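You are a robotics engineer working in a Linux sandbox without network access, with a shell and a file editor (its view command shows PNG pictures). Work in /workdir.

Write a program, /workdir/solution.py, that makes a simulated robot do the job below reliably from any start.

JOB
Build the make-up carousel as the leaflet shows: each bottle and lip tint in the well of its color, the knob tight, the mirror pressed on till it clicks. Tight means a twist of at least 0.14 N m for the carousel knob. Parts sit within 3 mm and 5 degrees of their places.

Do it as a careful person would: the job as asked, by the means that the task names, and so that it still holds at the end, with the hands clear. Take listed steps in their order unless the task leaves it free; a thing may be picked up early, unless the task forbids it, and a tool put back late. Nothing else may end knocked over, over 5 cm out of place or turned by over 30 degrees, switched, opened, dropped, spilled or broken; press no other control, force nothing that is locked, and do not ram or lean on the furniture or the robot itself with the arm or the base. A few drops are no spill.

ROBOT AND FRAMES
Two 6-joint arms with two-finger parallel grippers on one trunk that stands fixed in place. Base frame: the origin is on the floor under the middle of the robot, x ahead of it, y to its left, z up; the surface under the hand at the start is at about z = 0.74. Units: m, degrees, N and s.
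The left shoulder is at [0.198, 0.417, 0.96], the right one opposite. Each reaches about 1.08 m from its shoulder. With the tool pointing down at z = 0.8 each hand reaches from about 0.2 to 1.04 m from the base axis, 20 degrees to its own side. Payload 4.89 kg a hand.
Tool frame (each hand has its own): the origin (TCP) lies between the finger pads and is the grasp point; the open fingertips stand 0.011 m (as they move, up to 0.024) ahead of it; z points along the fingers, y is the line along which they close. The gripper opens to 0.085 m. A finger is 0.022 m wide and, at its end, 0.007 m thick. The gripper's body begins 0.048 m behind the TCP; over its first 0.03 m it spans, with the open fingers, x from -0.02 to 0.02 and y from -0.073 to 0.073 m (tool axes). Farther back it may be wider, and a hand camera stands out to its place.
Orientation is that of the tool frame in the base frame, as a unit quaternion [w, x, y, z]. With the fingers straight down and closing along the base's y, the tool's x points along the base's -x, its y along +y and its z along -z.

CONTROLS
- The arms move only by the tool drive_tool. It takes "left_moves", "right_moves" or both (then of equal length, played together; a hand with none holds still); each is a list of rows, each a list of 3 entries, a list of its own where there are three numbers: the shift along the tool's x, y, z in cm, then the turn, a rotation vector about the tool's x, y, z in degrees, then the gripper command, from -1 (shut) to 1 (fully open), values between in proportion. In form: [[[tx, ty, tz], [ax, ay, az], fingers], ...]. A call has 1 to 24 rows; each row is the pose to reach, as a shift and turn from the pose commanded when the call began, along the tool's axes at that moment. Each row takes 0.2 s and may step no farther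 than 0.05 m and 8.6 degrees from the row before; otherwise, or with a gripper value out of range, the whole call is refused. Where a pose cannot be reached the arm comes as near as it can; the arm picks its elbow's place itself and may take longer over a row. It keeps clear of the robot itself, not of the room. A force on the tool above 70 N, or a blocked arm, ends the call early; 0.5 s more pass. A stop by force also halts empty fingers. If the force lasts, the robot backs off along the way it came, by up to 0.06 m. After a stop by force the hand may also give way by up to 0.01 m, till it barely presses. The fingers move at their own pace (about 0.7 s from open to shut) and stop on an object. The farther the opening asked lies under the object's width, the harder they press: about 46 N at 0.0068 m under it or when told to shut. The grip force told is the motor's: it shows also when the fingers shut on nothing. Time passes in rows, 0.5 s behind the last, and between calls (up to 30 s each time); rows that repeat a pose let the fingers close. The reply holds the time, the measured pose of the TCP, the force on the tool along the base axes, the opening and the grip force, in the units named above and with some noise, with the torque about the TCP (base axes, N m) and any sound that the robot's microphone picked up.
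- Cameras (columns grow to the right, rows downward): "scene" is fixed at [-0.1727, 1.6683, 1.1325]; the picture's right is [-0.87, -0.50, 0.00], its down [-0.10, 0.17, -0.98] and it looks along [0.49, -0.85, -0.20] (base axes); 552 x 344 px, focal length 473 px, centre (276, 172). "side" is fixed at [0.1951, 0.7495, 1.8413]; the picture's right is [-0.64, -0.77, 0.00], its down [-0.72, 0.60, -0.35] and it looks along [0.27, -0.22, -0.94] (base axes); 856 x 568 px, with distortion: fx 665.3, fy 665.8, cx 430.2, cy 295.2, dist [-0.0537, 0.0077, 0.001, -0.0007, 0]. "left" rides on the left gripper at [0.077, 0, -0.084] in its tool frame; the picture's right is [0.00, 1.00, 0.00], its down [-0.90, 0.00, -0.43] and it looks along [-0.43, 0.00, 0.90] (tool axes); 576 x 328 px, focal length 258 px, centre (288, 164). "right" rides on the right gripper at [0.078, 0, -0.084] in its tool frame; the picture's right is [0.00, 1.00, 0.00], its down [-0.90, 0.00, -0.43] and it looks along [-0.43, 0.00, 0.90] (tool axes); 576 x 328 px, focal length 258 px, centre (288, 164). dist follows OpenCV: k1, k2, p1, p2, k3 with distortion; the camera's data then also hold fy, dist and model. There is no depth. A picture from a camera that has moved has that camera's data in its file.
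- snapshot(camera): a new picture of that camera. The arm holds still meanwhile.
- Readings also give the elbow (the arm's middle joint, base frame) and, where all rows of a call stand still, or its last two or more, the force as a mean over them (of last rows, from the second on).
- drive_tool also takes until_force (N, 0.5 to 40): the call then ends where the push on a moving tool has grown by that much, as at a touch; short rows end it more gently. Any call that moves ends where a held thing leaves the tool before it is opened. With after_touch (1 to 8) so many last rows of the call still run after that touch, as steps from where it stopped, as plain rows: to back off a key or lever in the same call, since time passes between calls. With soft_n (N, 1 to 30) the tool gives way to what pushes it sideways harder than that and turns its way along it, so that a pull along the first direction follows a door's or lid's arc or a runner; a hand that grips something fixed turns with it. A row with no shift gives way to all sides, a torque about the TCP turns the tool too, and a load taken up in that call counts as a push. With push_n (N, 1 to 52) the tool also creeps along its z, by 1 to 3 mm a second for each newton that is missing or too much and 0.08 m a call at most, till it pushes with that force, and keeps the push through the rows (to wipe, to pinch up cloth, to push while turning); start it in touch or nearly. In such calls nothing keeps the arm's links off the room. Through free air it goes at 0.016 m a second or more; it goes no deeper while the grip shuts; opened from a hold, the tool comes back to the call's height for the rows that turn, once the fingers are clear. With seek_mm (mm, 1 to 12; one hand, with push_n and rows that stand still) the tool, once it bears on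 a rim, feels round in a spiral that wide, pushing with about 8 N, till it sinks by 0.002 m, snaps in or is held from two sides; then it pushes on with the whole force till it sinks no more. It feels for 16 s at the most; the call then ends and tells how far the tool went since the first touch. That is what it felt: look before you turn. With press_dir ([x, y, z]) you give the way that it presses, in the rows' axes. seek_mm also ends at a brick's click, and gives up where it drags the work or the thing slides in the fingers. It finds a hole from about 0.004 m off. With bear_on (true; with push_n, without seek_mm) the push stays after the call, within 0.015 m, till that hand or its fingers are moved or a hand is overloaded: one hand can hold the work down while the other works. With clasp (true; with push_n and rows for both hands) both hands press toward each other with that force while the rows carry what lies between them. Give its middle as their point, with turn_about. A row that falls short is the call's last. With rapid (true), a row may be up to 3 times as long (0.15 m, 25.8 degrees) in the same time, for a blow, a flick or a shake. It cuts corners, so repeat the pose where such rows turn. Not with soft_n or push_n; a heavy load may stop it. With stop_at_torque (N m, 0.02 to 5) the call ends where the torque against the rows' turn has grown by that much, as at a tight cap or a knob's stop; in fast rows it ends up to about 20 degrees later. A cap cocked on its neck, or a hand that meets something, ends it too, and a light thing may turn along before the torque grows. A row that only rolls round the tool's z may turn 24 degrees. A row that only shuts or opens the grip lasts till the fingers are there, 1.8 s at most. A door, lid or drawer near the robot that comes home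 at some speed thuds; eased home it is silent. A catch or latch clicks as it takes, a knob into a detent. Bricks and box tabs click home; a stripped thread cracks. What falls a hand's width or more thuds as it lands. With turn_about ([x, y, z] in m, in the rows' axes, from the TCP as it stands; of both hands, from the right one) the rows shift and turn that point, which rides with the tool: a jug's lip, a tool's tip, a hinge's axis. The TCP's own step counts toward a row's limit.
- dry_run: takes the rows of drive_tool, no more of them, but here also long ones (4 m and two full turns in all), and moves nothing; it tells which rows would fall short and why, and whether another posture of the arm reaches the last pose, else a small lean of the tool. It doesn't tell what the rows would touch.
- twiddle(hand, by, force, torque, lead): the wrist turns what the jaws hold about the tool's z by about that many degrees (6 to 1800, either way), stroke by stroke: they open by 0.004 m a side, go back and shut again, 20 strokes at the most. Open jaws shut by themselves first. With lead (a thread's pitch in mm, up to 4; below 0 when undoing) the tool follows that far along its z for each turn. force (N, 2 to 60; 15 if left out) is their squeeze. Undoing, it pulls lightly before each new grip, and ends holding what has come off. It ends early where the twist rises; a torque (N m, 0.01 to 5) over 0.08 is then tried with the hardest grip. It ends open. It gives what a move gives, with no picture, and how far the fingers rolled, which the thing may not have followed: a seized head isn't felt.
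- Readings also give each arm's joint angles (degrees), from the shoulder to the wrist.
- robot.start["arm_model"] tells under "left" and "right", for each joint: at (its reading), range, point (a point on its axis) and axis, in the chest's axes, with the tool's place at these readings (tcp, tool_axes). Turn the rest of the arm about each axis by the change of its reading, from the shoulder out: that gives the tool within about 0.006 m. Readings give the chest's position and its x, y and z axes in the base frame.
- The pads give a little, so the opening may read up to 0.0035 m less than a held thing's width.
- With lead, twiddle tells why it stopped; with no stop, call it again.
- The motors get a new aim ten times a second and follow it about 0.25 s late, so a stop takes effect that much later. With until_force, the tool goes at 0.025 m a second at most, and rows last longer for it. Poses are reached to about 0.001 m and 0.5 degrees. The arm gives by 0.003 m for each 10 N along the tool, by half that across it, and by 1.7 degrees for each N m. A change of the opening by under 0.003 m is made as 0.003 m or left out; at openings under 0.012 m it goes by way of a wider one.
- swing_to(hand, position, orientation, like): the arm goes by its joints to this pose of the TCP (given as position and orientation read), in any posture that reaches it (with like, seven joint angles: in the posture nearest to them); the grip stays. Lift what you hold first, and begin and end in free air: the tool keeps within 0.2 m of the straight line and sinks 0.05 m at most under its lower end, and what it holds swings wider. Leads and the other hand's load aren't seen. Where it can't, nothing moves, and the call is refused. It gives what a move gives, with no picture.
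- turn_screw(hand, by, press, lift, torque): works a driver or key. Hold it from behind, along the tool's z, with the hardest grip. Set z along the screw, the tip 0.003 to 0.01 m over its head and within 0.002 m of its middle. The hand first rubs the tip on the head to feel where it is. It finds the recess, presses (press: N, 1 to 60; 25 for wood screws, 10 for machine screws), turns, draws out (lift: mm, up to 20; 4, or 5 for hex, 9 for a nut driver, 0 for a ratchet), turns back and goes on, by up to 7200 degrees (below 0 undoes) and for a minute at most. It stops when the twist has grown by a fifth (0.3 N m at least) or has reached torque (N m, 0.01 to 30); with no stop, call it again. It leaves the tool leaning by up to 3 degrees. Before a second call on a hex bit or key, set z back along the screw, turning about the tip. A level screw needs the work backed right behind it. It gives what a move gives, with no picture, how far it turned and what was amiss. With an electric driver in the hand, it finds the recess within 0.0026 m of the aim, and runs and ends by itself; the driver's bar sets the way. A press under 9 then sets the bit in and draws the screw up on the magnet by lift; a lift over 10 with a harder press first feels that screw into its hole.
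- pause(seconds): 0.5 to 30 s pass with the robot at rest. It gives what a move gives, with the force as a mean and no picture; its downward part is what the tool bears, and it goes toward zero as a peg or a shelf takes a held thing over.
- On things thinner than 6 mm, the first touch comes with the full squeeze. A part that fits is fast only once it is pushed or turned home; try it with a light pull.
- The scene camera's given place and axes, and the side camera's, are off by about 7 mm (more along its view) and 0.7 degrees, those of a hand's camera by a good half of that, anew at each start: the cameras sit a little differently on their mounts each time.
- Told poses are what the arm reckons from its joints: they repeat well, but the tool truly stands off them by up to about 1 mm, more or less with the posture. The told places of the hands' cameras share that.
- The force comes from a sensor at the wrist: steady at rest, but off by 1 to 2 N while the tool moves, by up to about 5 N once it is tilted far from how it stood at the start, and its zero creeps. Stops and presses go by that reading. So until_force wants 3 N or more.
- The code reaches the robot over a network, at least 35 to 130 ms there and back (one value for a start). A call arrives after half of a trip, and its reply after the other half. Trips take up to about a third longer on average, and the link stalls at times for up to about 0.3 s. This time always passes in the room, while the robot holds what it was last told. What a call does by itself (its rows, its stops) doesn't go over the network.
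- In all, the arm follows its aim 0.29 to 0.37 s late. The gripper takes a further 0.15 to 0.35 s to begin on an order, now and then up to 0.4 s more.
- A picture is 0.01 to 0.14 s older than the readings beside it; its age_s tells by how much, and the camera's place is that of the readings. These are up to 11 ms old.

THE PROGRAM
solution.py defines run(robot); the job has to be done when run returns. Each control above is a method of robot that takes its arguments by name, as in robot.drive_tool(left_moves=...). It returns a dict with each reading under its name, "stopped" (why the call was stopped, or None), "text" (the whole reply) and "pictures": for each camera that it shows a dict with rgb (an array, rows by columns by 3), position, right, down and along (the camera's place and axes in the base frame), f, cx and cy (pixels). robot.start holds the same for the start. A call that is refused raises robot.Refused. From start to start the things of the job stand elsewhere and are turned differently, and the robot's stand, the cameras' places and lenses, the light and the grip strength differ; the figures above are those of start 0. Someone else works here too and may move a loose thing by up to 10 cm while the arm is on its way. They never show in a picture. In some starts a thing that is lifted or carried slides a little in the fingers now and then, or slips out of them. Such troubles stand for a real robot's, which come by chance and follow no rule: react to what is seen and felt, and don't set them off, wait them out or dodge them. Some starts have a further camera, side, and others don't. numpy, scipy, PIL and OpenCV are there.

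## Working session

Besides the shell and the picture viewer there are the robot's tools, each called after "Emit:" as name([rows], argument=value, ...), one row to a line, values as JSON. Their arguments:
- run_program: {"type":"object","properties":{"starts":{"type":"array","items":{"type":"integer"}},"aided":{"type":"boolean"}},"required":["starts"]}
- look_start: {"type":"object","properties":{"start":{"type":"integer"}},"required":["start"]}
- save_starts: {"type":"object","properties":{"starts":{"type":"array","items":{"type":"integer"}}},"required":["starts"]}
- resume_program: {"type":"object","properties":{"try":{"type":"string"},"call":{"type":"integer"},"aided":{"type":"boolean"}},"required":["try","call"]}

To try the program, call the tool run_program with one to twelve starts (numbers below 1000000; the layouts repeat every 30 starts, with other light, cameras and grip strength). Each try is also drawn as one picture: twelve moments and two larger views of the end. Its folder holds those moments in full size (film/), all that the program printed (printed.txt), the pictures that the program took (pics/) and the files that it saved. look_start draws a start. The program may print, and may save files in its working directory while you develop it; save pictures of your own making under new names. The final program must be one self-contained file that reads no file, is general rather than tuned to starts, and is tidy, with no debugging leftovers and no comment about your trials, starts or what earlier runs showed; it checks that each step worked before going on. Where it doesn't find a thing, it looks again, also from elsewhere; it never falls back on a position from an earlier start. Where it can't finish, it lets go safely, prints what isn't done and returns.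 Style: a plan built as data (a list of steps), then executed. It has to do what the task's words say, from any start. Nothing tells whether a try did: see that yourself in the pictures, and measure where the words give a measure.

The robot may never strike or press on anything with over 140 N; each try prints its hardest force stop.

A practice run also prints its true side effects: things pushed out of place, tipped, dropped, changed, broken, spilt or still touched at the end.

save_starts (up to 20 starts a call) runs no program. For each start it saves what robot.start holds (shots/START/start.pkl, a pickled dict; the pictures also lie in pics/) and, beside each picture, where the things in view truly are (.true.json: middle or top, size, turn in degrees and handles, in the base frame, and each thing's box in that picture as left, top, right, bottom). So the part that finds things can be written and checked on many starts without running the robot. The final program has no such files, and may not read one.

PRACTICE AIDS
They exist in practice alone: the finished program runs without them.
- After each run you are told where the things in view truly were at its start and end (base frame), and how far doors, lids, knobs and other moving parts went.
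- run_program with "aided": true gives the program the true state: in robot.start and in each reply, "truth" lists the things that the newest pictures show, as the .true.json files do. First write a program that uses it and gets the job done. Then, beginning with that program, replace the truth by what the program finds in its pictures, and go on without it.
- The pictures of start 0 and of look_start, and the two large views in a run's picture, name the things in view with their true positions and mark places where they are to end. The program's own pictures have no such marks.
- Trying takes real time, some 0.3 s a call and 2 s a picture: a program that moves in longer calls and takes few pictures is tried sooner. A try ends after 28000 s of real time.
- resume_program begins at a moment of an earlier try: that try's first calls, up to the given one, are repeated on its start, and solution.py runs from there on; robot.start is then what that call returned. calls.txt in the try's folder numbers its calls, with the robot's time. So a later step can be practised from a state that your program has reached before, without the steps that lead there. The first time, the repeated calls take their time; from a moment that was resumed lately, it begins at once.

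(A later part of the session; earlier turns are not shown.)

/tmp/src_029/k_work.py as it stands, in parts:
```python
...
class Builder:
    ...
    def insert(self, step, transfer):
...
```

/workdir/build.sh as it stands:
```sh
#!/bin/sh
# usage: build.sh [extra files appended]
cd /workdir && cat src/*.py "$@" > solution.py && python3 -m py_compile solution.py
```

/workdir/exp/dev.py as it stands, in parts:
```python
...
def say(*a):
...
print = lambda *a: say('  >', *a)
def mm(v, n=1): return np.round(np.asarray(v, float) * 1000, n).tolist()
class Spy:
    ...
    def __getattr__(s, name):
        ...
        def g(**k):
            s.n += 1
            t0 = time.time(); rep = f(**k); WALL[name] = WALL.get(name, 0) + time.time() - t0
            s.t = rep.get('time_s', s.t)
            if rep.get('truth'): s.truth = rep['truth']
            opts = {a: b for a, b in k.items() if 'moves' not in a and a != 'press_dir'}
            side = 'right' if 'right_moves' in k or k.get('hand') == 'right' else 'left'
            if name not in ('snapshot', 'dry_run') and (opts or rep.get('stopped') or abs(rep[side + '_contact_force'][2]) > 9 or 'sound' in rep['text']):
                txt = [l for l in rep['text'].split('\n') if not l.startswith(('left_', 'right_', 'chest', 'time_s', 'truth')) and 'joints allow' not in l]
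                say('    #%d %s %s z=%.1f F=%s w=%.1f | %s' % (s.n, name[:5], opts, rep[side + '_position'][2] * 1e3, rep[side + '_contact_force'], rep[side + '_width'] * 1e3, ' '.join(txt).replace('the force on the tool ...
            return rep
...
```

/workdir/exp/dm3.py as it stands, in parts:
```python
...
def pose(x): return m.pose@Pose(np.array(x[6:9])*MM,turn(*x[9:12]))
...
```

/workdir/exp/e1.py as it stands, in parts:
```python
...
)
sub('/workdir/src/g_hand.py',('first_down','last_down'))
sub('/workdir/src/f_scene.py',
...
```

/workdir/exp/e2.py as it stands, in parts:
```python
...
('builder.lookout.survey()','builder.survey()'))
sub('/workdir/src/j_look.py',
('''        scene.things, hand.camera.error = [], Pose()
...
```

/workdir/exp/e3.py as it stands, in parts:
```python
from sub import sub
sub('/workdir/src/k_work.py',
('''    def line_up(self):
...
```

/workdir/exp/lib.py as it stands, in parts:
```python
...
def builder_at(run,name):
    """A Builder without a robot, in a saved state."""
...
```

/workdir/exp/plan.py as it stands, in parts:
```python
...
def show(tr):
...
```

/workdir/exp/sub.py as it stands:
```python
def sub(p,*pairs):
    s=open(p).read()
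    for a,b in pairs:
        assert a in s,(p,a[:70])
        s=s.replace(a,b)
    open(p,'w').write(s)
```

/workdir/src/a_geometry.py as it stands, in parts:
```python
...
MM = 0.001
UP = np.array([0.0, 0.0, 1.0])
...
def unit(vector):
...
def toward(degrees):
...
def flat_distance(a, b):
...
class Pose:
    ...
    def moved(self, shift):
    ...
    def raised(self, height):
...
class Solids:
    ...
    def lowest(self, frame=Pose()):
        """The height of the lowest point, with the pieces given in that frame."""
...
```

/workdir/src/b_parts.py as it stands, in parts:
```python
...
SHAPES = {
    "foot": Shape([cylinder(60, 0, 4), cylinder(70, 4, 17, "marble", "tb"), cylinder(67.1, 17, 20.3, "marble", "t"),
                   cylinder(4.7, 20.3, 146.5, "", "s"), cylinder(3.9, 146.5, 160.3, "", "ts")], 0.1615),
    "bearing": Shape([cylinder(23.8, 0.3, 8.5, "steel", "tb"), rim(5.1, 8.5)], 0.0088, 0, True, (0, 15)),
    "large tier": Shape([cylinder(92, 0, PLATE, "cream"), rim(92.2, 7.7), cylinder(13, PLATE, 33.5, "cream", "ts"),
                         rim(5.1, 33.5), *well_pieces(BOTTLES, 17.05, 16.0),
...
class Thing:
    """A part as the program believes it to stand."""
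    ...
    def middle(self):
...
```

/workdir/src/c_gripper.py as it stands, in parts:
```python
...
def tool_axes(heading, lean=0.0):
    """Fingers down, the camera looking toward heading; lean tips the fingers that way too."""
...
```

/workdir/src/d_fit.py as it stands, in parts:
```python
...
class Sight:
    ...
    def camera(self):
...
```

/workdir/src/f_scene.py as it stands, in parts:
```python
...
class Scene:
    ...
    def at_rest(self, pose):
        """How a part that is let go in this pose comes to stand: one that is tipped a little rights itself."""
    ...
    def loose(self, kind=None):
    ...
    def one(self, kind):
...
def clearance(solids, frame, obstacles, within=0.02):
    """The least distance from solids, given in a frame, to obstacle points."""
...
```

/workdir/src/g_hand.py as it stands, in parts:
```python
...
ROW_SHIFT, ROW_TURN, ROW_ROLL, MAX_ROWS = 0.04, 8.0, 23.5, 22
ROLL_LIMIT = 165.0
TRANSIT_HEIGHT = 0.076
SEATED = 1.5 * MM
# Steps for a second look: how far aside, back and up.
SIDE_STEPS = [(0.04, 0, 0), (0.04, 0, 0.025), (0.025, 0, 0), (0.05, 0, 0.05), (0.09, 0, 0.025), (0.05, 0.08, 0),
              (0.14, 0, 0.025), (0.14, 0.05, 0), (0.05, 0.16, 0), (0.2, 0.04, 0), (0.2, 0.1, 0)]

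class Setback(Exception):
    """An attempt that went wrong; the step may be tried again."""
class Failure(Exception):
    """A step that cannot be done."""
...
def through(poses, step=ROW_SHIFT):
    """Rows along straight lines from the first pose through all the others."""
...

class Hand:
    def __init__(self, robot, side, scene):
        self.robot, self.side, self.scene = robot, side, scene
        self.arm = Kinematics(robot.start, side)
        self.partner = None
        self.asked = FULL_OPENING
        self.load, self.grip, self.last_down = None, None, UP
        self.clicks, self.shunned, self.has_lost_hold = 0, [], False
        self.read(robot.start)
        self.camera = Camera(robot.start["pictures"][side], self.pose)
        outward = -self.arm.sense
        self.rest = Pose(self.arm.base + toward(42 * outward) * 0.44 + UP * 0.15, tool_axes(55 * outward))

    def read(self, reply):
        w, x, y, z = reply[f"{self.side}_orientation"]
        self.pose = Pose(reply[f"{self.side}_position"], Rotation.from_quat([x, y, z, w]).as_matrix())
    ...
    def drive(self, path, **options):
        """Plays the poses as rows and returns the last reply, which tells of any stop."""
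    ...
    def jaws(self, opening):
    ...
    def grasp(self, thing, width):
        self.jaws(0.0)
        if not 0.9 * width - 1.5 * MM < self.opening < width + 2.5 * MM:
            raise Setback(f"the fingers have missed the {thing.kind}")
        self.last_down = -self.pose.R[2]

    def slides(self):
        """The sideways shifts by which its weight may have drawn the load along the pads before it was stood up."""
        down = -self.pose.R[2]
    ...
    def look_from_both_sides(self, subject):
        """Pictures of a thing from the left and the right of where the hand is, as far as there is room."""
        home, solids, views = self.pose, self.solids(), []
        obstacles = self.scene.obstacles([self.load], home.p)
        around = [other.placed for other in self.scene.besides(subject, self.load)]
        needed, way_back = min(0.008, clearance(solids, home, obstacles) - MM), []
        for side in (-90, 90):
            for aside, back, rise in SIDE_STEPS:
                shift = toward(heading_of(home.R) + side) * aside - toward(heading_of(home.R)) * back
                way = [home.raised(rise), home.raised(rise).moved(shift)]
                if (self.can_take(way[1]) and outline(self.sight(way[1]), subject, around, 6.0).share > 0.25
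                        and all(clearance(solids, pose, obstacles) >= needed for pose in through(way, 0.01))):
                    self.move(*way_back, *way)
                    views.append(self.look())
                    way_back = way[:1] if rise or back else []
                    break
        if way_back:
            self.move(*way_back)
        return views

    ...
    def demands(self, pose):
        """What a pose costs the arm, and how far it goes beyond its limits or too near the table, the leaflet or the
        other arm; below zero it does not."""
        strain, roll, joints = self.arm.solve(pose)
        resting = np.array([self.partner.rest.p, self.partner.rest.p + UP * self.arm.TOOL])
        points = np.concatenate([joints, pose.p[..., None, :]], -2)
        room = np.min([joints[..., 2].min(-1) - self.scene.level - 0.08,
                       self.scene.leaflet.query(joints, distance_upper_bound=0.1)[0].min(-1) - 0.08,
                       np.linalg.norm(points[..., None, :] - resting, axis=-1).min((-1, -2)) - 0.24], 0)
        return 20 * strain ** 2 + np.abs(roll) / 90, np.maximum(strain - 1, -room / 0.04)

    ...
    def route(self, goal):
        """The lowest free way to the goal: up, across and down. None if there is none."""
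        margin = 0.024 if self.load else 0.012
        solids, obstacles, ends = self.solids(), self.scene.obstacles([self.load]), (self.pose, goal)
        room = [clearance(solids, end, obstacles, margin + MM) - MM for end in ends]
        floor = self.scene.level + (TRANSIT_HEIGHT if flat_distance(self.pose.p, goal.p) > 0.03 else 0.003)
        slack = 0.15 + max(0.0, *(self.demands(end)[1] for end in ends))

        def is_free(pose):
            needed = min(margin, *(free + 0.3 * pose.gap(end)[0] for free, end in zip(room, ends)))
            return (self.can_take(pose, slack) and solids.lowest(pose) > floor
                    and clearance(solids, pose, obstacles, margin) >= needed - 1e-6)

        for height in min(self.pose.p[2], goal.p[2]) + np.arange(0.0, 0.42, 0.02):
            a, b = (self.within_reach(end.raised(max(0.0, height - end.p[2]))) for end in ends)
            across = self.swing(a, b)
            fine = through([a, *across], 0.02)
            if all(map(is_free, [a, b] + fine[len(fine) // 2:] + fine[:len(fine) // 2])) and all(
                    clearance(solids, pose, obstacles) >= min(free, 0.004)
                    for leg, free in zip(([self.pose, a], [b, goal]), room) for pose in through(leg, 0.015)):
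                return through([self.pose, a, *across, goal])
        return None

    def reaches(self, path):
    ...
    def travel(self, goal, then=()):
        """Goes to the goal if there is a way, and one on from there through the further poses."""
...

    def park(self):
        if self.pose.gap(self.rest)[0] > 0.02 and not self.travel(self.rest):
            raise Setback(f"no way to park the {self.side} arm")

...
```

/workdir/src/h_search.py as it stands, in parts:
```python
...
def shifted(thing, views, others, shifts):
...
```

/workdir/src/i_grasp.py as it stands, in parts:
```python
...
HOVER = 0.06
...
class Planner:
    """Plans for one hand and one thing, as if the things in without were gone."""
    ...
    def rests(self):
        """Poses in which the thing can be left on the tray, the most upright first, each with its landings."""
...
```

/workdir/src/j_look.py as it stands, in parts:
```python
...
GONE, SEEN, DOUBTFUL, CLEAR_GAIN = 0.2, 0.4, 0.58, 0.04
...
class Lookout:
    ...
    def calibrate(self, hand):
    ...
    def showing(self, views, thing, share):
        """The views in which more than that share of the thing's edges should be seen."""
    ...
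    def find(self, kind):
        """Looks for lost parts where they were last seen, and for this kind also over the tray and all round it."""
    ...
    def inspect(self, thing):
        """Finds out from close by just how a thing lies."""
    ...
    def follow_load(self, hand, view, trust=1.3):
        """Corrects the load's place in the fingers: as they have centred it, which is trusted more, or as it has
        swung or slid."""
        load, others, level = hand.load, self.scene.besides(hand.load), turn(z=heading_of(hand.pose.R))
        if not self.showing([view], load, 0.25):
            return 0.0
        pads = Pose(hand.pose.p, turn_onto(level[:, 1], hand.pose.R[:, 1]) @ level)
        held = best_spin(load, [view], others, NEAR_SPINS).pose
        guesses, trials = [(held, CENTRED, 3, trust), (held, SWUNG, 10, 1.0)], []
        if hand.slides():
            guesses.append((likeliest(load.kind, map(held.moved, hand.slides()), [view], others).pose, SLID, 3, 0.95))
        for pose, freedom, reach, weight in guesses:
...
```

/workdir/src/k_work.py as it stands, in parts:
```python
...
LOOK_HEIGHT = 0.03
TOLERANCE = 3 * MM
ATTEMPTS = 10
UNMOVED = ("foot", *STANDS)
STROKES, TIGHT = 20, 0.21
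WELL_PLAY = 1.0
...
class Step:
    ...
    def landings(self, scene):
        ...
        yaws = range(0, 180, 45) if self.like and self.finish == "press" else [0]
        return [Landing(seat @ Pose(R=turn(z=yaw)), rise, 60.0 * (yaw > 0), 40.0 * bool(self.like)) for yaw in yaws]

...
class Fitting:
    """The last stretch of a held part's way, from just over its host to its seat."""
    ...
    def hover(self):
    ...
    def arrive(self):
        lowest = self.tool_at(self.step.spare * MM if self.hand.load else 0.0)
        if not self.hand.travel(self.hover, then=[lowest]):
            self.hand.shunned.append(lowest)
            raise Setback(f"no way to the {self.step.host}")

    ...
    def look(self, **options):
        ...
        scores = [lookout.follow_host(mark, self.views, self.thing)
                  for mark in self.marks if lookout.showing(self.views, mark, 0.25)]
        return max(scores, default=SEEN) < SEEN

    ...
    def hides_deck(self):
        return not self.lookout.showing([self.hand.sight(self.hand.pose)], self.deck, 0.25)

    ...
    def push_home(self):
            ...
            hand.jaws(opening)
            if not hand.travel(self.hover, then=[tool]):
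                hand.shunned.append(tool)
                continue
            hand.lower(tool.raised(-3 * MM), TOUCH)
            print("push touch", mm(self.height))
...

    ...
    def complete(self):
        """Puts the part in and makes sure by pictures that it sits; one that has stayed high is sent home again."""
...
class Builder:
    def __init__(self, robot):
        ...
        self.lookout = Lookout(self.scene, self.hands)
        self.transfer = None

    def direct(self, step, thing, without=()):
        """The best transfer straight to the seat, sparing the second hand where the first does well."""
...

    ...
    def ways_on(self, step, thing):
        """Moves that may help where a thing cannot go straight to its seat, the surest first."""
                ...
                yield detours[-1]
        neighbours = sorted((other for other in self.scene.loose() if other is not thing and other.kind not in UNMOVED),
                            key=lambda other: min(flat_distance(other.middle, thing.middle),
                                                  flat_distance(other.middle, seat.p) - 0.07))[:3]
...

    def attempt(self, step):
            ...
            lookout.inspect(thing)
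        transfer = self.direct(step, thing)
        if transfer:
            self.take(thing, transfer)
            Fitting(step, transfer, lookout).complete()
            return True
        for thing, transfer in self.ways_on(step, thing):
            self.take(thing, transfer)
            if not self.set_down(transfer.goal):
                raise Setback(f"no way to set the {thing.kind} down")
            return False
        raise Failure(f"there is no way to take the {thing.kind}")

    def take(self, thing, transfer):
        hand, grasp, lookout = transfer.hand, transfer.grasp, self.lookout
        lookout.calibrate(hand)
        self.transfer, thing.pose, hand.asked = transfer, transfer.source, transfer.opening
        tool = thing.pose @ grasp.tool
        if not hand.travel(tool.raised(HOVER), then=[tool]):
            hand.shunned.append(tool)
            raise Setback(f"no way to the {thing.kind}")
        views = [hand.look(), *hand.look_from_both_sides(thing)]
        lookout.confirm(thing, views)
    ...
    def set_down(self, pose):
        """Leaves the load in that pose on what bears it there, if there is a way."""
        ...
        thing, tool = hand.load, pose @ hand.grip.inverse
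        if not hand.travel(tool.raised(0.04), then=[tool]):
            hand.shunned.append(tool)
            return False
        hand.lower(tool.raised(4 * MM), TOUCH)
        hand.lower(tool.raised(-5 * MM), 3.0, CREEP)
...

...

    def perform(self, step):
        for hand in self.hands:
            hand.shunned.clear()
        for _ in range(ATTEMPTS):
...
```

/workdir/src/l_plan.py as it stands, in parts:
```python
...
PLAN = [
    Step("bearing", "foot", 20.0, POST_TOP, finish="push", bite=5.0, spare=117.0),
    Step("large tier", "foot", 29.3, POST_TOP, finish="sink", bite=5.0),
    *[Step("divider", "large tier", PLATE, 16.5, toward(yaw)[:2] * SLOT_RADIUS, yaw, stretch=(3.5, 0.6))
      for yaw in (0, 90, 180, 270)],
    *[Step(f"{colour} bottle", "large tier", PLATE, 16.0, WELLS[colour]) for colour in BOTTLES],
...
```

Emit:
run_program(starts=[62], aided=true)

```text
start 62: the program ran to its end; ended at 10 s after 8 calls; force stops 0; side effects: none; picture: runs/041_start62/film.png
truly, at the start (base frame, m): carousel foot middle [0.774, -0.052, 0.829], turned -135.0 degrees; turntable bearing middle [0.721, 0.139, 0.752], turned 104.0 degrees; large carousel tier middle [0.95, 0.103, 0.765], turned -135.0 degrees; carousel divider middle [0.509, -0.276, 0.773], turned -135.0 degrees; carousel divider middle [0.535, -0.301, 0.773], turned -135.0 degrees; carousel divider middle [0.56, -0.327, 0.773], turned -135.0 degrees; carousel divider middle [0.585, -0.352, 0.773], turned -135.0 degrees; red nail lacquer middle [0.617, 0.066, 0.779], turned -177.0 degrees; teal nail lacquer middle [0.836, 0.267, 0.779], turned 142.0 degrees; yellow nail lacquer middle [0.518, -0.042, 0.779], turned 142.0 degrees; blue nail lacquer middle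 [0.948, 0.283, 0.779], turned -61.0 degrees; carousel spacer middle [0.595, -0.032, 0.771], turned -103.0 degrees; small carousel tier middle [0.66, -0.185, 0.767], turned 135.0 degrees; pink lip tint middle [0.537, 0.008, 0.773], turned 105.0 degrees; orange lip tint middle [0.697, 0.078, 0.781], turned -144.0 degrees; purple lip tint middle [0.68, 0.026, 0.781], turned 50.0 degrees
truly, at the end (base frame, m): carousel foot middle [0.774, -0.052, 0.829], turned -135.0 degrees; turntable bearing middle [0.721, 0.139, 0.752], turned 104.0 degrees; large carousel tier middle [0.95, 0.103, 0.765], turned -135.0 degrees; carousel divider middle [0.509, -0.276, 0.773], turned -135.0 degrees; carousel divider middle [0.535, -0.301, 0.773], turned -135.0 degrees; carousel divider middle [0.56, -0.327, 0.773], turned -135.0 degrees; carousel divider middle [0.585, -0.352, 0.773], turned -135.0 degrees; red nail lacquer middle [0.617, 0.066, 0.779], turned -177.0 degrees; teal nail lacquer middle [0.836, 0.267, 0.779], turned 142.0 degrees; yellow nail lacquer middle [0.518, -0.042, 0.779], turned 142.0 degrees; blue nail lacquer middle [0.948, 0.283, 0.779], turned -61.0 degrees; carousel spacer middle [0.595, -0.032, 0.771], turned -103.0 degrees; small carousel tier middle [0.66, -0.185, 0.767], turned 135.0 degrees; pink lip tint middle [0.537, 0.008, 0.773], turned 105.0 degrees; orange lip tint middle [0.697, 0.078, 0.781], turned -144.0 degrees; purple lip tint middle [0.68, 0.026, 0.781], turned 50.0 degrees
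[0.03, -0.3549, 1.3791] [ 0.3866 -0.7144  1.1096]
left hand would fall short: row 15, 16 (row 15: the arm would meet the other arm; short by 0.023 m and 3.0 degrees; no clear posture reaches the last pose from here; it does with the tool turned by [-12.0, 0.0, -9.0] degrees about the base axes)
left hand would fall short: row 16 (row 16: the arm would meet the other arm; short by 0.023 m and 3.0 degrees; no clear posture reaches the last pose from here; it does with the tool turned by [-12.0, 0.0, -9.0] degrees about the base axes)
every row is in reach
```

```bash
cd /workdir; cat > exp/e4.py <<'EOF'
from sub import sub
sub('/workdir/src/g_hand.py',
('''TRANSIT_HEIGHT = 0.076
''','''TRANSIT_HEIGHT, CARRY_SHIFT = 0.076, 0.025
# How far a load's way may bend aside so that it stays low.
BOWS = (0.0, 0.04, -0.04, 0.08, -0.08)
'''),
('''class Hand:
''','''def bowed(path, depth):
    """The path, bent aside by that much in its middle."""
    aside = unit(np.cross(UP, path[-1].p - path[0].p)) * depth
    return [pose.moved(aside * abs(np.sin(angle)) ** 0.7) for pose, angle in zip(path, np.linspace(0, np.pi, len(path)))]


class Hand:
'''),
('''tool_axes(55 * outward))
''','''tool_axes(55 * outward))
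        self.bulk_at_rest = np.array([self.rest.p, self.rest.p + UP * self.arm.TOOL,
                                      self.arm.base + toward(-48 * outward) * 0.06])
'''),
('''        resting = np.array([self.partner.rest.p, self.partner.rest.p + UP * self.arm.TOOL])
''',''),
('points[..., None, :] - resting,','points[..., None, :] - self.partner.bulk_at_rest,'),
('''            across = self.swing(a, b)
            fine = through([a, *across], 0.02)
            if all(map(is_free, [a, b] + fine[len(fine) // 2:] + fine[:len(fine) // 2])) and all(
                    clearance(solids, pose, obstacles) >= min(free, 0.004)
                    for leg, free in zip(([self.pose, a], [b, goal]), room) for pose in through(leg, 0.015)):
                return through([self.pose, a, *across, goal])
        return None
''','''            if is_free(a) and is_free(b) and all(
                    clearance(solids, pose, obstacles) >= min(free, 0.004)
                    for leg, free in zip(([self.pose, a], [b, goal]), room) for pose in through(leg, 0.015)):
                swing = [a, *self.swing(a, b)]
                for across in (bowed(swing, depth) for depth in (BOWS if self.load else BOWS[:1])):
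                    fine = through(across, 0.02)
                    if all(map(is_free, fine[len(fine) // 2:] + fine[:len(fine) // 2])):
                        return through([self.pose, *across, goal], CARRY_SHIFT if self.load else ROW_SHIFT)
        return None
'''),
('''        self.jaws(0.0)
        if not 0.9 * width - 1.5 * MM < self.opening < width + 2.5 * MM:
''','''        self.jaws(0.0)
        if self.opening > width + MM:
            print("slow", mm(self.opening))
            self.drive([self.pose] * 3)
        if not 0.9 * width - 1.5 * MM < self.opening < width + 2.5 * MM:
            print("missed", mm(self.opening))
'''),
('around, 6.0).share > 0.25','around, 6.0).share > WELL_SHOWN'),
('''SEATED = 1.5 * MM
''','''SEATED = 1.5 * MM
# The shares of a thing's edges from which on a picture tells of it, and is worth taking.
SHOWN, WELL_SHOWN = 0.29, 0.33
'''),
)
sub('/workdir/src/j_look.py',('self.showing([view], load, 0.25)','self.showing([view], load, SHOWN)'))
sub('/workdir/src/k_work.py',
('lookout.showing(self.views, mark, 0.25)','lookout.showing(self.views, mark, SHOWN)'),
('self.deck, 0.25)','self.deck, WELL_SHOWN)'),
('''        transfer = self.direct(step, thing)
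        if transfer:
            self.take(thing, transfer)
            Fitting(step, transfer, lookout).complete()
            return True
        for thing, transfer in self.ways_on(step, thing):
            self.take(thing, transfer)
            if not self.set_down(transfer.goal):
                raise Setback(f"no way to set the {thing.kind} down")
            return False
        raise Failure(f"there is no way to take the {thing.kind}")

    def take(self, thing, transfer):
        hand, grasp, lookout = transfer.hand, transfer.grasp, self.lookout
        lookout.calibrate(hand)
        self.transfer, thing.pose, hand.asked = transfer, transfer.source, transfer.opening
        tool = thing.pose @ grasp.tool
        if not hand.travel(tool.raised(HOVER), then=[tool]):
            hand.shunned.append(tool)
            raise Setback(f"no way to the {thing.kind}")
        views''','''        for transfer in itertools.islice(iter(lambda: self.direct(step, thing), None), ATTEMPTS):
            if self.approach(transfer):
                self.take(thing, transfer)
                Fitting(step, transfer, lookout).complete()
                return True
        for mover, transfer in self.ways_on(step, thing):
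            if self.approach(transfer):
                self.take(mover, transfer)
                if not self.set_down(transfer.goal):
                    raise Setback(f"no way to set the {mover.kind} down")
                self.shifted.append(mover)
                return False
        raise Failure(f"there is no way to take the {thing.kind}")

    def approach(self, transfer):
        """Brings the open hand over the place where it is to grasp, if there is a way."""
        hand, tool = transfer.hand, transfer.source @ transfer.grasp.tool
        self.lookout.calibrate(hand)
        hand.asked = transfer.opening
        return hand.travel_over(tool, HOVER)

    def take(self, thing, transfer):
        hand, grasp, lookout = transfer.hand, transfer.grasp, self.lookout
        self.transfer, thing.pose = transfer, transfer.source
        views'''),
('''        if not hand.travel(tool.raised(0.04), then=[tool]):
            hand.shunned.append(tool)
            return False
''','''        if not hand.travel_over(tool, 0.04):
            return False
'''),
('''        if not self.hand.travel(self.hover, then=[lowest]):
            self.hand.shunned.append(lowest)
''','''        if not self.hand.travel_over(lowest, self.hover.p[2] - lowest.p[2]):
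'''),
('''            if not hand.travel(self.hover, then=[tool]):
                hand.shunned.append(tool)
                continue
''','''            if not hand.travel_over(tool, self.step.depth + LOOK_HEIGHT):
                continue
'''),
('''        self.transfer = None

    def direct''','''        self.transfer, self.shifted = None, []

    def direct'''),
('if other is not thing and other.kind not in UNMOVED),','\n                             if other not in (thing, *self.shifted) and other.kind not in UNMOVED),'),
('for other in self.scene.loose() \n','for other in self.scene.loose()\n'),
('''    def perform(self, step):
''','''    def perform(self, step):
        self.shifted.clear()
'''),
)
sub('/workdir/src/g_hand.py',
('''    def park(self):''','''    def travel_over(self, pose, rise):
        """Goes to that height over a pose if there is a way, also down to it; if not, the pose is shunned."""
        found = self.travel(pose.raised(rise), then=[pose])
        if not found:
            self.shunned.append(pose)
        return found

    def park(self):'''))
sub('/workdir/exp/dev.py',("            if name not in ('snapshot', 'dry_run')","            if name == 'dry_run' and 'fall short' in rep['text']: say('    #%d dry' % s.n, rep['text'][:130])\n            if name not in ('snapshot', 'dry_run')"))
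EOF
cd exp; python e4.py; cat plan.py; grep -n "def unit" -A4 ../src/a_geometry.py
```

```text
# planner timing on saved states: plan.py run cp step [topple kinds]
from lib import *
def show(tr):
    g=tr.grasp
    return '%s c%.0f/%.0f world %.0f/%.0f tip %s gaps %.0f/%.0f goal t%.0f'%(tr.hand.side,tr.cost,g.cost,np.degrees(np.arccos(np.clip(-(tr.source@g.tool).axis[2],-1,1))),np.degrees(np.arccos(np.clip(-(tr.goal@g.tool).axis[2],-1,1))),mm(g.tool@(UP*tip_reach(g.width)),0),(tr.opening-g.width)*500,(tr.release-g.width)*500,tr.goal.tilt)
def simulate(b,step,log):
    for k in range(5):
        t0=time.time(); th=min(b.scene.loose(step.kind),key=lambda e:(e.pose.tilt<2 if k else 0,flat_distance(e.pose.p,b.hands[0].arm.base)))
        if getattr(b,'first',None) and b.first.kind==step.kind and b.first.host is None: th=b.first
        tr=b.direct(step,th)
        if tr:
            log.append((tr.cost,time.time()-t0,'%s t%.0f: %s %.1fs'%(th.kind,th.pose.tilt,show(tr),time.time()-t0))); th.pose=tr.goal.raised(-step.spare*MM); th.host=b.scene.one(step.host); return True
        for o,tr in b.ways_on(step,th):
            log.append((999,time.time()-t0,'STAGE %s t%.0f: %s %.1fs'%(o.kind,o.pose.tilt,show(tr),time.time()-t0))); o.pose=b.scene.at_rest(tr.goal); break
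        else:
            log.append((999,time.time()-t0,'NONE %s t%.0f %.1fs'%(th.kind,th.pose.tilt,time.time()-t0))); break
    th.pose=step.seat(b.scene); th.host=b.scene.one(step.host); return False
if __name__=='__main__':
    for run in sys.argv[1].split(','):
        b=builder_at(run,'cp00'); log=[]; t0=time.time()
        for step in PLAN:
            if b.scene.loose(step.kind): simulate(b,step,log)
        print(run,'%.0fs'%(time.time()-t0)); print('\n'.join(' '+l for c,t,l in log if c>=float(sys.argv[2]) or t>8))
24:def unit(vector):
25-    vector = np.asarray(vector, float)
26-    return vector / (np.linalg.norm(vector, axis=-1, keepdims=True) + 1e-12)
27-
28-
```

```bash
cd /workdir; sed -i 's/self\.shifted/self.moved_aside/g' src/k_work.py; cd exp; export OMP_NUM_THREADS=1 OPENBLAS_NUM_THREADS=1; A=$(ls ../runs | grep '^03[256]' | awk 'NR%2==0' | tr '\n' ',' | sed 's/,$//'); B=$(ls ../runs | grep '^03[256]' | awk 'NR%2==1' | tr '\n' ',' | sed 's/,$//'); (timeout 560 python plan.py $A 60 > ../pics/pa.txt 2>&1 &) ; timeout 560 python plan.py $B 60 > ../pics/pb.txt 2>&1; sleep 15; cat ../pics/pa.txt ../pics/pb.txt | grep -v '^$' | cut -c1-110
```

```text
032_start34 18s
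 STAGE mirror t96: left c53/29 world 12/14 tip [6.0, -1.0, 34.0] gaps 6/6 goal t97 3.0s
032_start36 11s
032_start38 13s
 STAGE knob t0: left c23/12 world 37/38 tip [0.0, -7.0, 8.0] gaps 6/6 goal t0 0.4s
032_start40 12s
032_start55 17s
 STAGE knob t128: left c8/1 world 32/22 tip [2.0, -4.0, 8.0] gaps 6/6 goal t90 1.2s
 STAGE knob t90: left c21/5 world 22/68 tip [2.0, -4.0, 11.0] gaps 6/6 goal t0 0.8s
 STAGE mirror t97: left c26/23 world 9/11 tip [5.0, -1.0, 48.0] gaps 6/6 goal t97 1.3s
035_start48 15s
 STAGE knob t0: left c19/12 world 30/30 tip [-0.0, -7.0, 7.0] gaps 6/6 goal t0 0.5s
035_start50 14s
035_start52 14s
 mirror t100: left c61/2 world 42/60 tip [0.0, -0.0, 32.0] gaps 6/6 goal t0 0.5s
035_start54 14s
035_start57 16s
 STAGE knob t0: left c28/18 world 30/30 tip [3.0, -2.0, 9.0] gaps 6/6 goal t0 0.8s
036_start62 13s
 STAGE mirror t104: left c3/0 world 6/8 tip [0.0, -5.0, 42.0] gaps 6/6 goal t97 1.0s
036_start69 13s
 mirror t105: left c61/1 world 37/68 tip [0.0, -3.0, 36.0] gaps 6/6 goal t0 0.5s
036_start72 13s
036_start75 12s
 mirror t99: right c120/2 world 34/68 tip [-0.0, -2.0, 32.0] gaps 6/6 goal t0 0.3s
036_start79 13s
032_start30 18s
 STAGE knob t0: left c16/11 world 23/23 tip [3.0, -3.0, 5.0] gaps 6/6 goal t0 0.6s
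 STAGE mirror t96: left c16/12 world 5/3 tip [-3.0, -4.0, 49.0] gaps 6/6 goal t97 1.8s
032_start35 11s
032_start37 12s
032_start39 13s
032_start44 13s
035_start47 11s
 mirror t100: left c77/14 world 52/55 tip [-3.0, 2.0, 34.0] gaps 6/6 goal t0 0.4s
035_start49 14s
035_start51 12s
 mirror t97: left c79/2 world 45/53 tip [-0.0, 1.0, 33.0] gaps 6/6 goal t0 0.4s
035_start53 13s
035_start56 12s
 mirror t96: right c122/3 world 21/75 tip [-0.0, -1.0, 32.0] gaps 6/6 goal t0 0.3s
036_start61 14s
 mirror t97: left c77/14 world 44/55 tip [-3.0, 2.0, 34.0] gaps 6/6 goal t0 0.9s
036_start63 16s
036_start71 12s
036_start73 12s
036_start76 16s
 STAGE knob t19: left c26/8 world 42/60 tip [3.0, -6.0, 11.0] gaps 6/6 goal t0 0.5s
 STAGE mirror t95: left c20/17 world 10/9 tip [0.0, -2.0, 42.0] gaps 6/6 goal t97 0.8s
```

```bash
cd /workdir; cat > exp/e5.py <<'EOF'
from sub import sub
import re
s=open('/workdir/src/k_work.py').read()
a=s.index('    def direct(self'); b=s.index('    def approach(self')
s=s[:a]+'''    def direct(self, step, thing, without=(), limit=np.inf):
        """The best transfer straight to the seat, sparing the second hand where the first does well."""
        options = []
        for hand in self.hands:
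            if not options or options[0].cost > 25:
                options += filter(None, [Planner(hand, thing, without).transfer(step.landings(self.scene), step.suits)])
        return min((option for option in options if option.cost < limit), default=None,
                   key=lambda option: option.cost + 15 * (not option.hand.camera.calibrated))

    def detours(self, thing):
        """Transfers to free spots on the tray."""
        for hand in self.hands:
            planner = Planner(hand, thing)
            yield from itertools.islice(filter(None, map(planner.transfer, planner.rests())), 4)

    def moves(self, step, thing):
        """What may be moved to get the thing to its seat, the surest first: each with its transfer, and whether that
        ends on the seat."""
        detours, seat = [], step.seat(self.scene)
        for limit in (np.inf,) if thing in self.moved_aside else (AWKWARD, np.inf):
            for transfer in itertools.islice(iter(lambda: self.direct(step, thing, (), limit), None), ATTEMPTS):
                yield thing, transfer, True
            detours = detours or list(self.detours(thing))
            for transfer in detours:
                if self.direct(step, Thing(thing.kind, self.scene.at_rest(transfer.goal)), [thing], limit):
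                    yield thing, transfer, False
        neighbours = sorted((other for other in self.scene.loose()
                             if other not in (thing, *self.moved_aside) and other.kind not in UNMOVED),
                            key=lambda other: min(flat_distance(other.middle, thing.middle),
                                                  flat_distance(other.middle, seat.p) - 0.07))[:3]
        for count, other in enumerate(neighbours):
            if self.direct(step, thing, neighbours[:count + 1]):
                yield from ((other, transfer, False) for transfer in self.detours(other))
        yield from ((thing, transfer, False) for transfer in detours)
        yield from ((other, transfer, False) for other in neighbours for transfer in self.detours(other))

    def attempt(self, step):
        """Moves one part, and tells whether that has brought the step's part to its seat."""
        scene, lookout = self.scene, self.lookout
        lookout.find(step.kind)
        thing = min(scene.loose(step.kind),
                    key=lambda each: (flat_distance(each.middle, scene.one("foot").pose.p) > SHAPES["large tier"].radius,
                                      each.pose.tilt > 2, flat_distance(each.middle, self.hands[0].arm.base)))
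        if thing.pose.tilt > 2 or thing.score < DOUBTFUL or thing.kind in ("bearing", "knob"):
            lookout.inspect(thing)
        for mover, transfer, ends_on_seat in self.moves(step, thing):
            if self.approach(transfer):
                self.take(mover, transfer)
                if ends_on_seat:
                    Fitting(step, transfer, lookout).complete()
                elif self.set_down(transfer.goal):
                    self.moved_aside.append(mover)
                else:
                    raise Setback(f"no way to set the {mover.kind} down")
                return ends_on_seat
        raise Failure(f"there is no way to take the {thing.kind}")

'''+s[b:]
open('/workdir/src/k_work.py','w').write(s)
sub('/workdir/src/k_work.py',('ATTEMPTS = 10\n','ATTEMPTS = 10\nAWKWARD = 100.0\n'),('60.0 * (yaw > 0)','AWKWARD * (yaw > 0)'))
s=open('plan.py').read()
a=s.index('        tr=b.direct'); c=s.index("        else:\n            log")
s=s[:a]+'''        for o,tr,fin in b.moves(step,th):
            if fin:
                log.append((tr.cost,time.time()-t0,'%s t%.0f: %s %.1fs'%(th.kind,th.pose.tilt,show(tr),time.time()-t0))); th.pose=tr.goal.raised(-step.spare*MM); th.host=b.scene.one(step.host); b.moved_aside.clear(); return True
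            log.append((999,time.time()-t0,'STAGE %s t%.0f: %s %.1fs'%(o.kind,o.pose.tilt,show(tr),time.time()-t0))); o.pose=b.scene.at_rest(tr.goal); b.moved_aside.append(o); break
'''+s[c:]
open('plan.py','w').write(s)
EOF
cd exp; python e5.py; export OMP_NUM_THREADS=1 OPENBLAS_NUM_THREADS=1; python plan.py 036_start75,035_start56,035_start47 50 | grep -v '^$'; cat > r2.py <<'EOF'
from lib import *
for run in sys.argv[1].split(','):
  out=[]
  for i in (2,3,4,5,6,7,8,9,10,14,15,16,17):
    try: b=builder_at(run,'cp%02d'%i)
    except FileNotFoundError: continue
    step=PLAN[i]; th=b.scene.loose(step.kind)[0]; tr=b.direct(step,th)
    if not tr: continue
    h=tr.hand; h.pose=(tr.source@tr.grasp.tool).raised(0.025); h.load=th; h.grip=tr.grasp.tool.inverse; h.opening=tr.grasp.width
    t0=time.time(); r=h.route((tr.goal@tr.grasp.tool).raised(step.depth+LOOK_HEIGHT))
    out.append('%s %.0f/%.1fs'%(step.kind[:3],max((p@h.grip).p[2]-b.scene.level for p in r)*1e3 if r else -1,time.time()-t0))
  print(run,out)
EOF
python r2.py 036_start72,036_start61,036_start76,035_start49
```

```text
036_start75 15s
 STAGE mirror t99: left c41/26 world 30/40 tip [-5.0, 4.0, 47.0] gaps 6/6 goal t97 2.0s
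 mirror t97: left c77/2 world 22/75 tip [-0.0, -3.0, 32.0] gaps 6/6 goal t0 0.2s
035_start56 14s
 STAGE mirror t96: left c49/26 world 40/40 tip [-5.0, 4.0, 47.0] gaps 6/6 goal t97 1.3s
 mirror t97: left c59/2 world 45/52 tip [-0.0, 1.0, 33.0] gaps 6/6 goal t0 0.6s
035_start47 12s
 mirror t100: left c77/14 world 52/55 tip [-3.0, 2.0, 34.0] gaps 6/6 goal t0 0.4s
036_start72 ['div 85/0.1s', 'div 85/0.1s', 'div 185/0.5s', 'div 105/0.2s', 'red 125/0.1s']
036_start61 ['div 86/0.0s', 'div 86/0.1s', 'div 166/0.5s', 'div 86/0.1s', 'red 126/0.1s', 'tea 85/0.1s', 'yel 86/0.0s', 'blu 126/0.1s', 'spa 192/0.0s', 'pin 156/0.1s', 'ora 206/0.3s', 'pur 185/0.4s', 'bro 156/0.1s']
036_start76 ['div 85/0.1s', 'div 85/0.1s', 'div 165/0.4s', 'div 85/0.1s', 'red 85/0.0s', 'tea 85/0.1s', 'yel 105/0.1s', 'blu 125/0.2s', 'spa 191/0.2s', 'pin 156/0.1s', 'ora 185/0.3s', 'pur 155/0.1s', 'bro 156/0.1s']
035_start49 ['div 84/0.0s', 'div 83/0.1s', 'div 183/0.5s', 'div 83/0.1s', 'red 85/0.1s']
```

```bash
cd /workdir; python - <<'EOF'
import sys; sys.path.insert(0,'exp')
from sub import sub
sub('src/g_hand.py',('(0.0, 0.04, -0.04, 0.08, -0.08)','(0.0, 0.05, -0.05, 0.1, -0.1, 0.15, -0.15)'),('np.arange(0.0, 0.42, 0.02)','np.arange(0.0, 0.42, 0.01 if self.load else 0.02)'))
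EOF
cd exp; export OMP_NUM_THREADS=1 OPENBLAS_NUM_THREADS=1; python r2.py 036_start72,036_start61,036_start76,035_start49; cd ..; ./build.sh exp/dev.py; python -c "import ast;ast.parse(open('solution.py').read())"
```

```text
036_start72 ['div 85/0.1s', 'div 85/0.1s', 'div 175/1.0s', 'div 85/0.1s', 'red 115/0.2s']
036_start61 ['div 86/0.0s', 'div 86/0.1s', 'div 156/0.9s', 'div 86/0.1s', 'red 106/0.2s', 'tea 85/0.1s', 'yel 86/0.0s', 'blu 86/0.1s', 'spa 192/0.1s', 'pin 156/0.1s', 'ora 186/1.0s', 'pur 156/0.1s', 'bro 156/0.1s']
036_start76 ['div 85/0.1s', 'div 85/0.1s', 'div 115/0.4s', 'div 85/0.1s', 'red 85/0.1s', 'tea 85/0.1s', 'yel 95/0.1s', 'blu 115/0.3s', 'spa 191/0.2s', 'pin 156/0.1s', 'ora 156/0.1s', 'pur 155/0.1s', 'bro 156/0.1s']
035_start49 ['div 84/0.0s', 'div 83/0.1s', 'div 173/1.1s', 'div 93/0.2s', 'red 85/0.1s']
```

```bash
cd /workdir && ls -la && cat dev.json && wc -l src/*.py solution.py && df -h . && ls runs | tail -30
```

```text
total 192
drwxr-xr-x  10 agent agent   4096 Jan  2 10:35 .
drwxr-xr-x  22 root  root    4096 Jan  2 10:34 ..
drwxr-xr-x   2 agent agent   4096 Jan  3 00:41 __pycache__
-rwxr-xr-x   1 agent agent    135 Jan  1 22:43 build.sh
-rw-r--r--   1 agent agent     13 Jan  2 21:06 dev.json
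drwxr-xr-x   2 agent agent   4096 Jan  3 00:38 exp
-rwxr-xr-x   1 agent agent    321 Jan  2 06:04 lg
drwxr-xr-x   2 agent agent   4096 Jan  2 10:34 old
drwxr-xr-x   2 agent agent   4096 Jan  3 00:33 pics
drwxr-xr-x 104 agent agent   4096 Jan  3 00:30 runs
drwxr-xr-x  32 agent agent   4096 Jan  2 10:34 shots
-rw-r--r--   1 agent agent 134855 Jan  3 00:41 solution.py
drwxr-xr-x   2 agent agent   4096 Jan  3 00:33 src
drwxr-xr-x   3 agent agent   4096 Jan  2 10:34 start0
{"text":200}
   222 src/a_geometry.py
   127 src/b_parts.py
    95 src/c_gripper.py
   335 src/d_fit.py
   132 src/f_scene.py
   317 src/g_hand.py
   291 src/h_search.py
   272 src/i_grasp.py
   292 src/j_look.py
   494 src/k_work.py
    31 src/l_plan.py
  2734 solution.py
  5342 total
Filesystem      Size  Used Avail Use% Mounted on
/dev/vda        252G  4.2G   78G   6% /
033_start43
033_start45
033_start46
033_start47
034_start47
035_start47
035_start48
035_start49
035_start50
035_start51
035_start52
035_start53
035_start54
035_start56
035_start57
036_start61
036_start62
036_start63
036_start69
036_start71
036_start72
036_start73
036_start75
036_start76
036_start79
037_start75
038_start75
039_start75
040_start62
041_start62
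```

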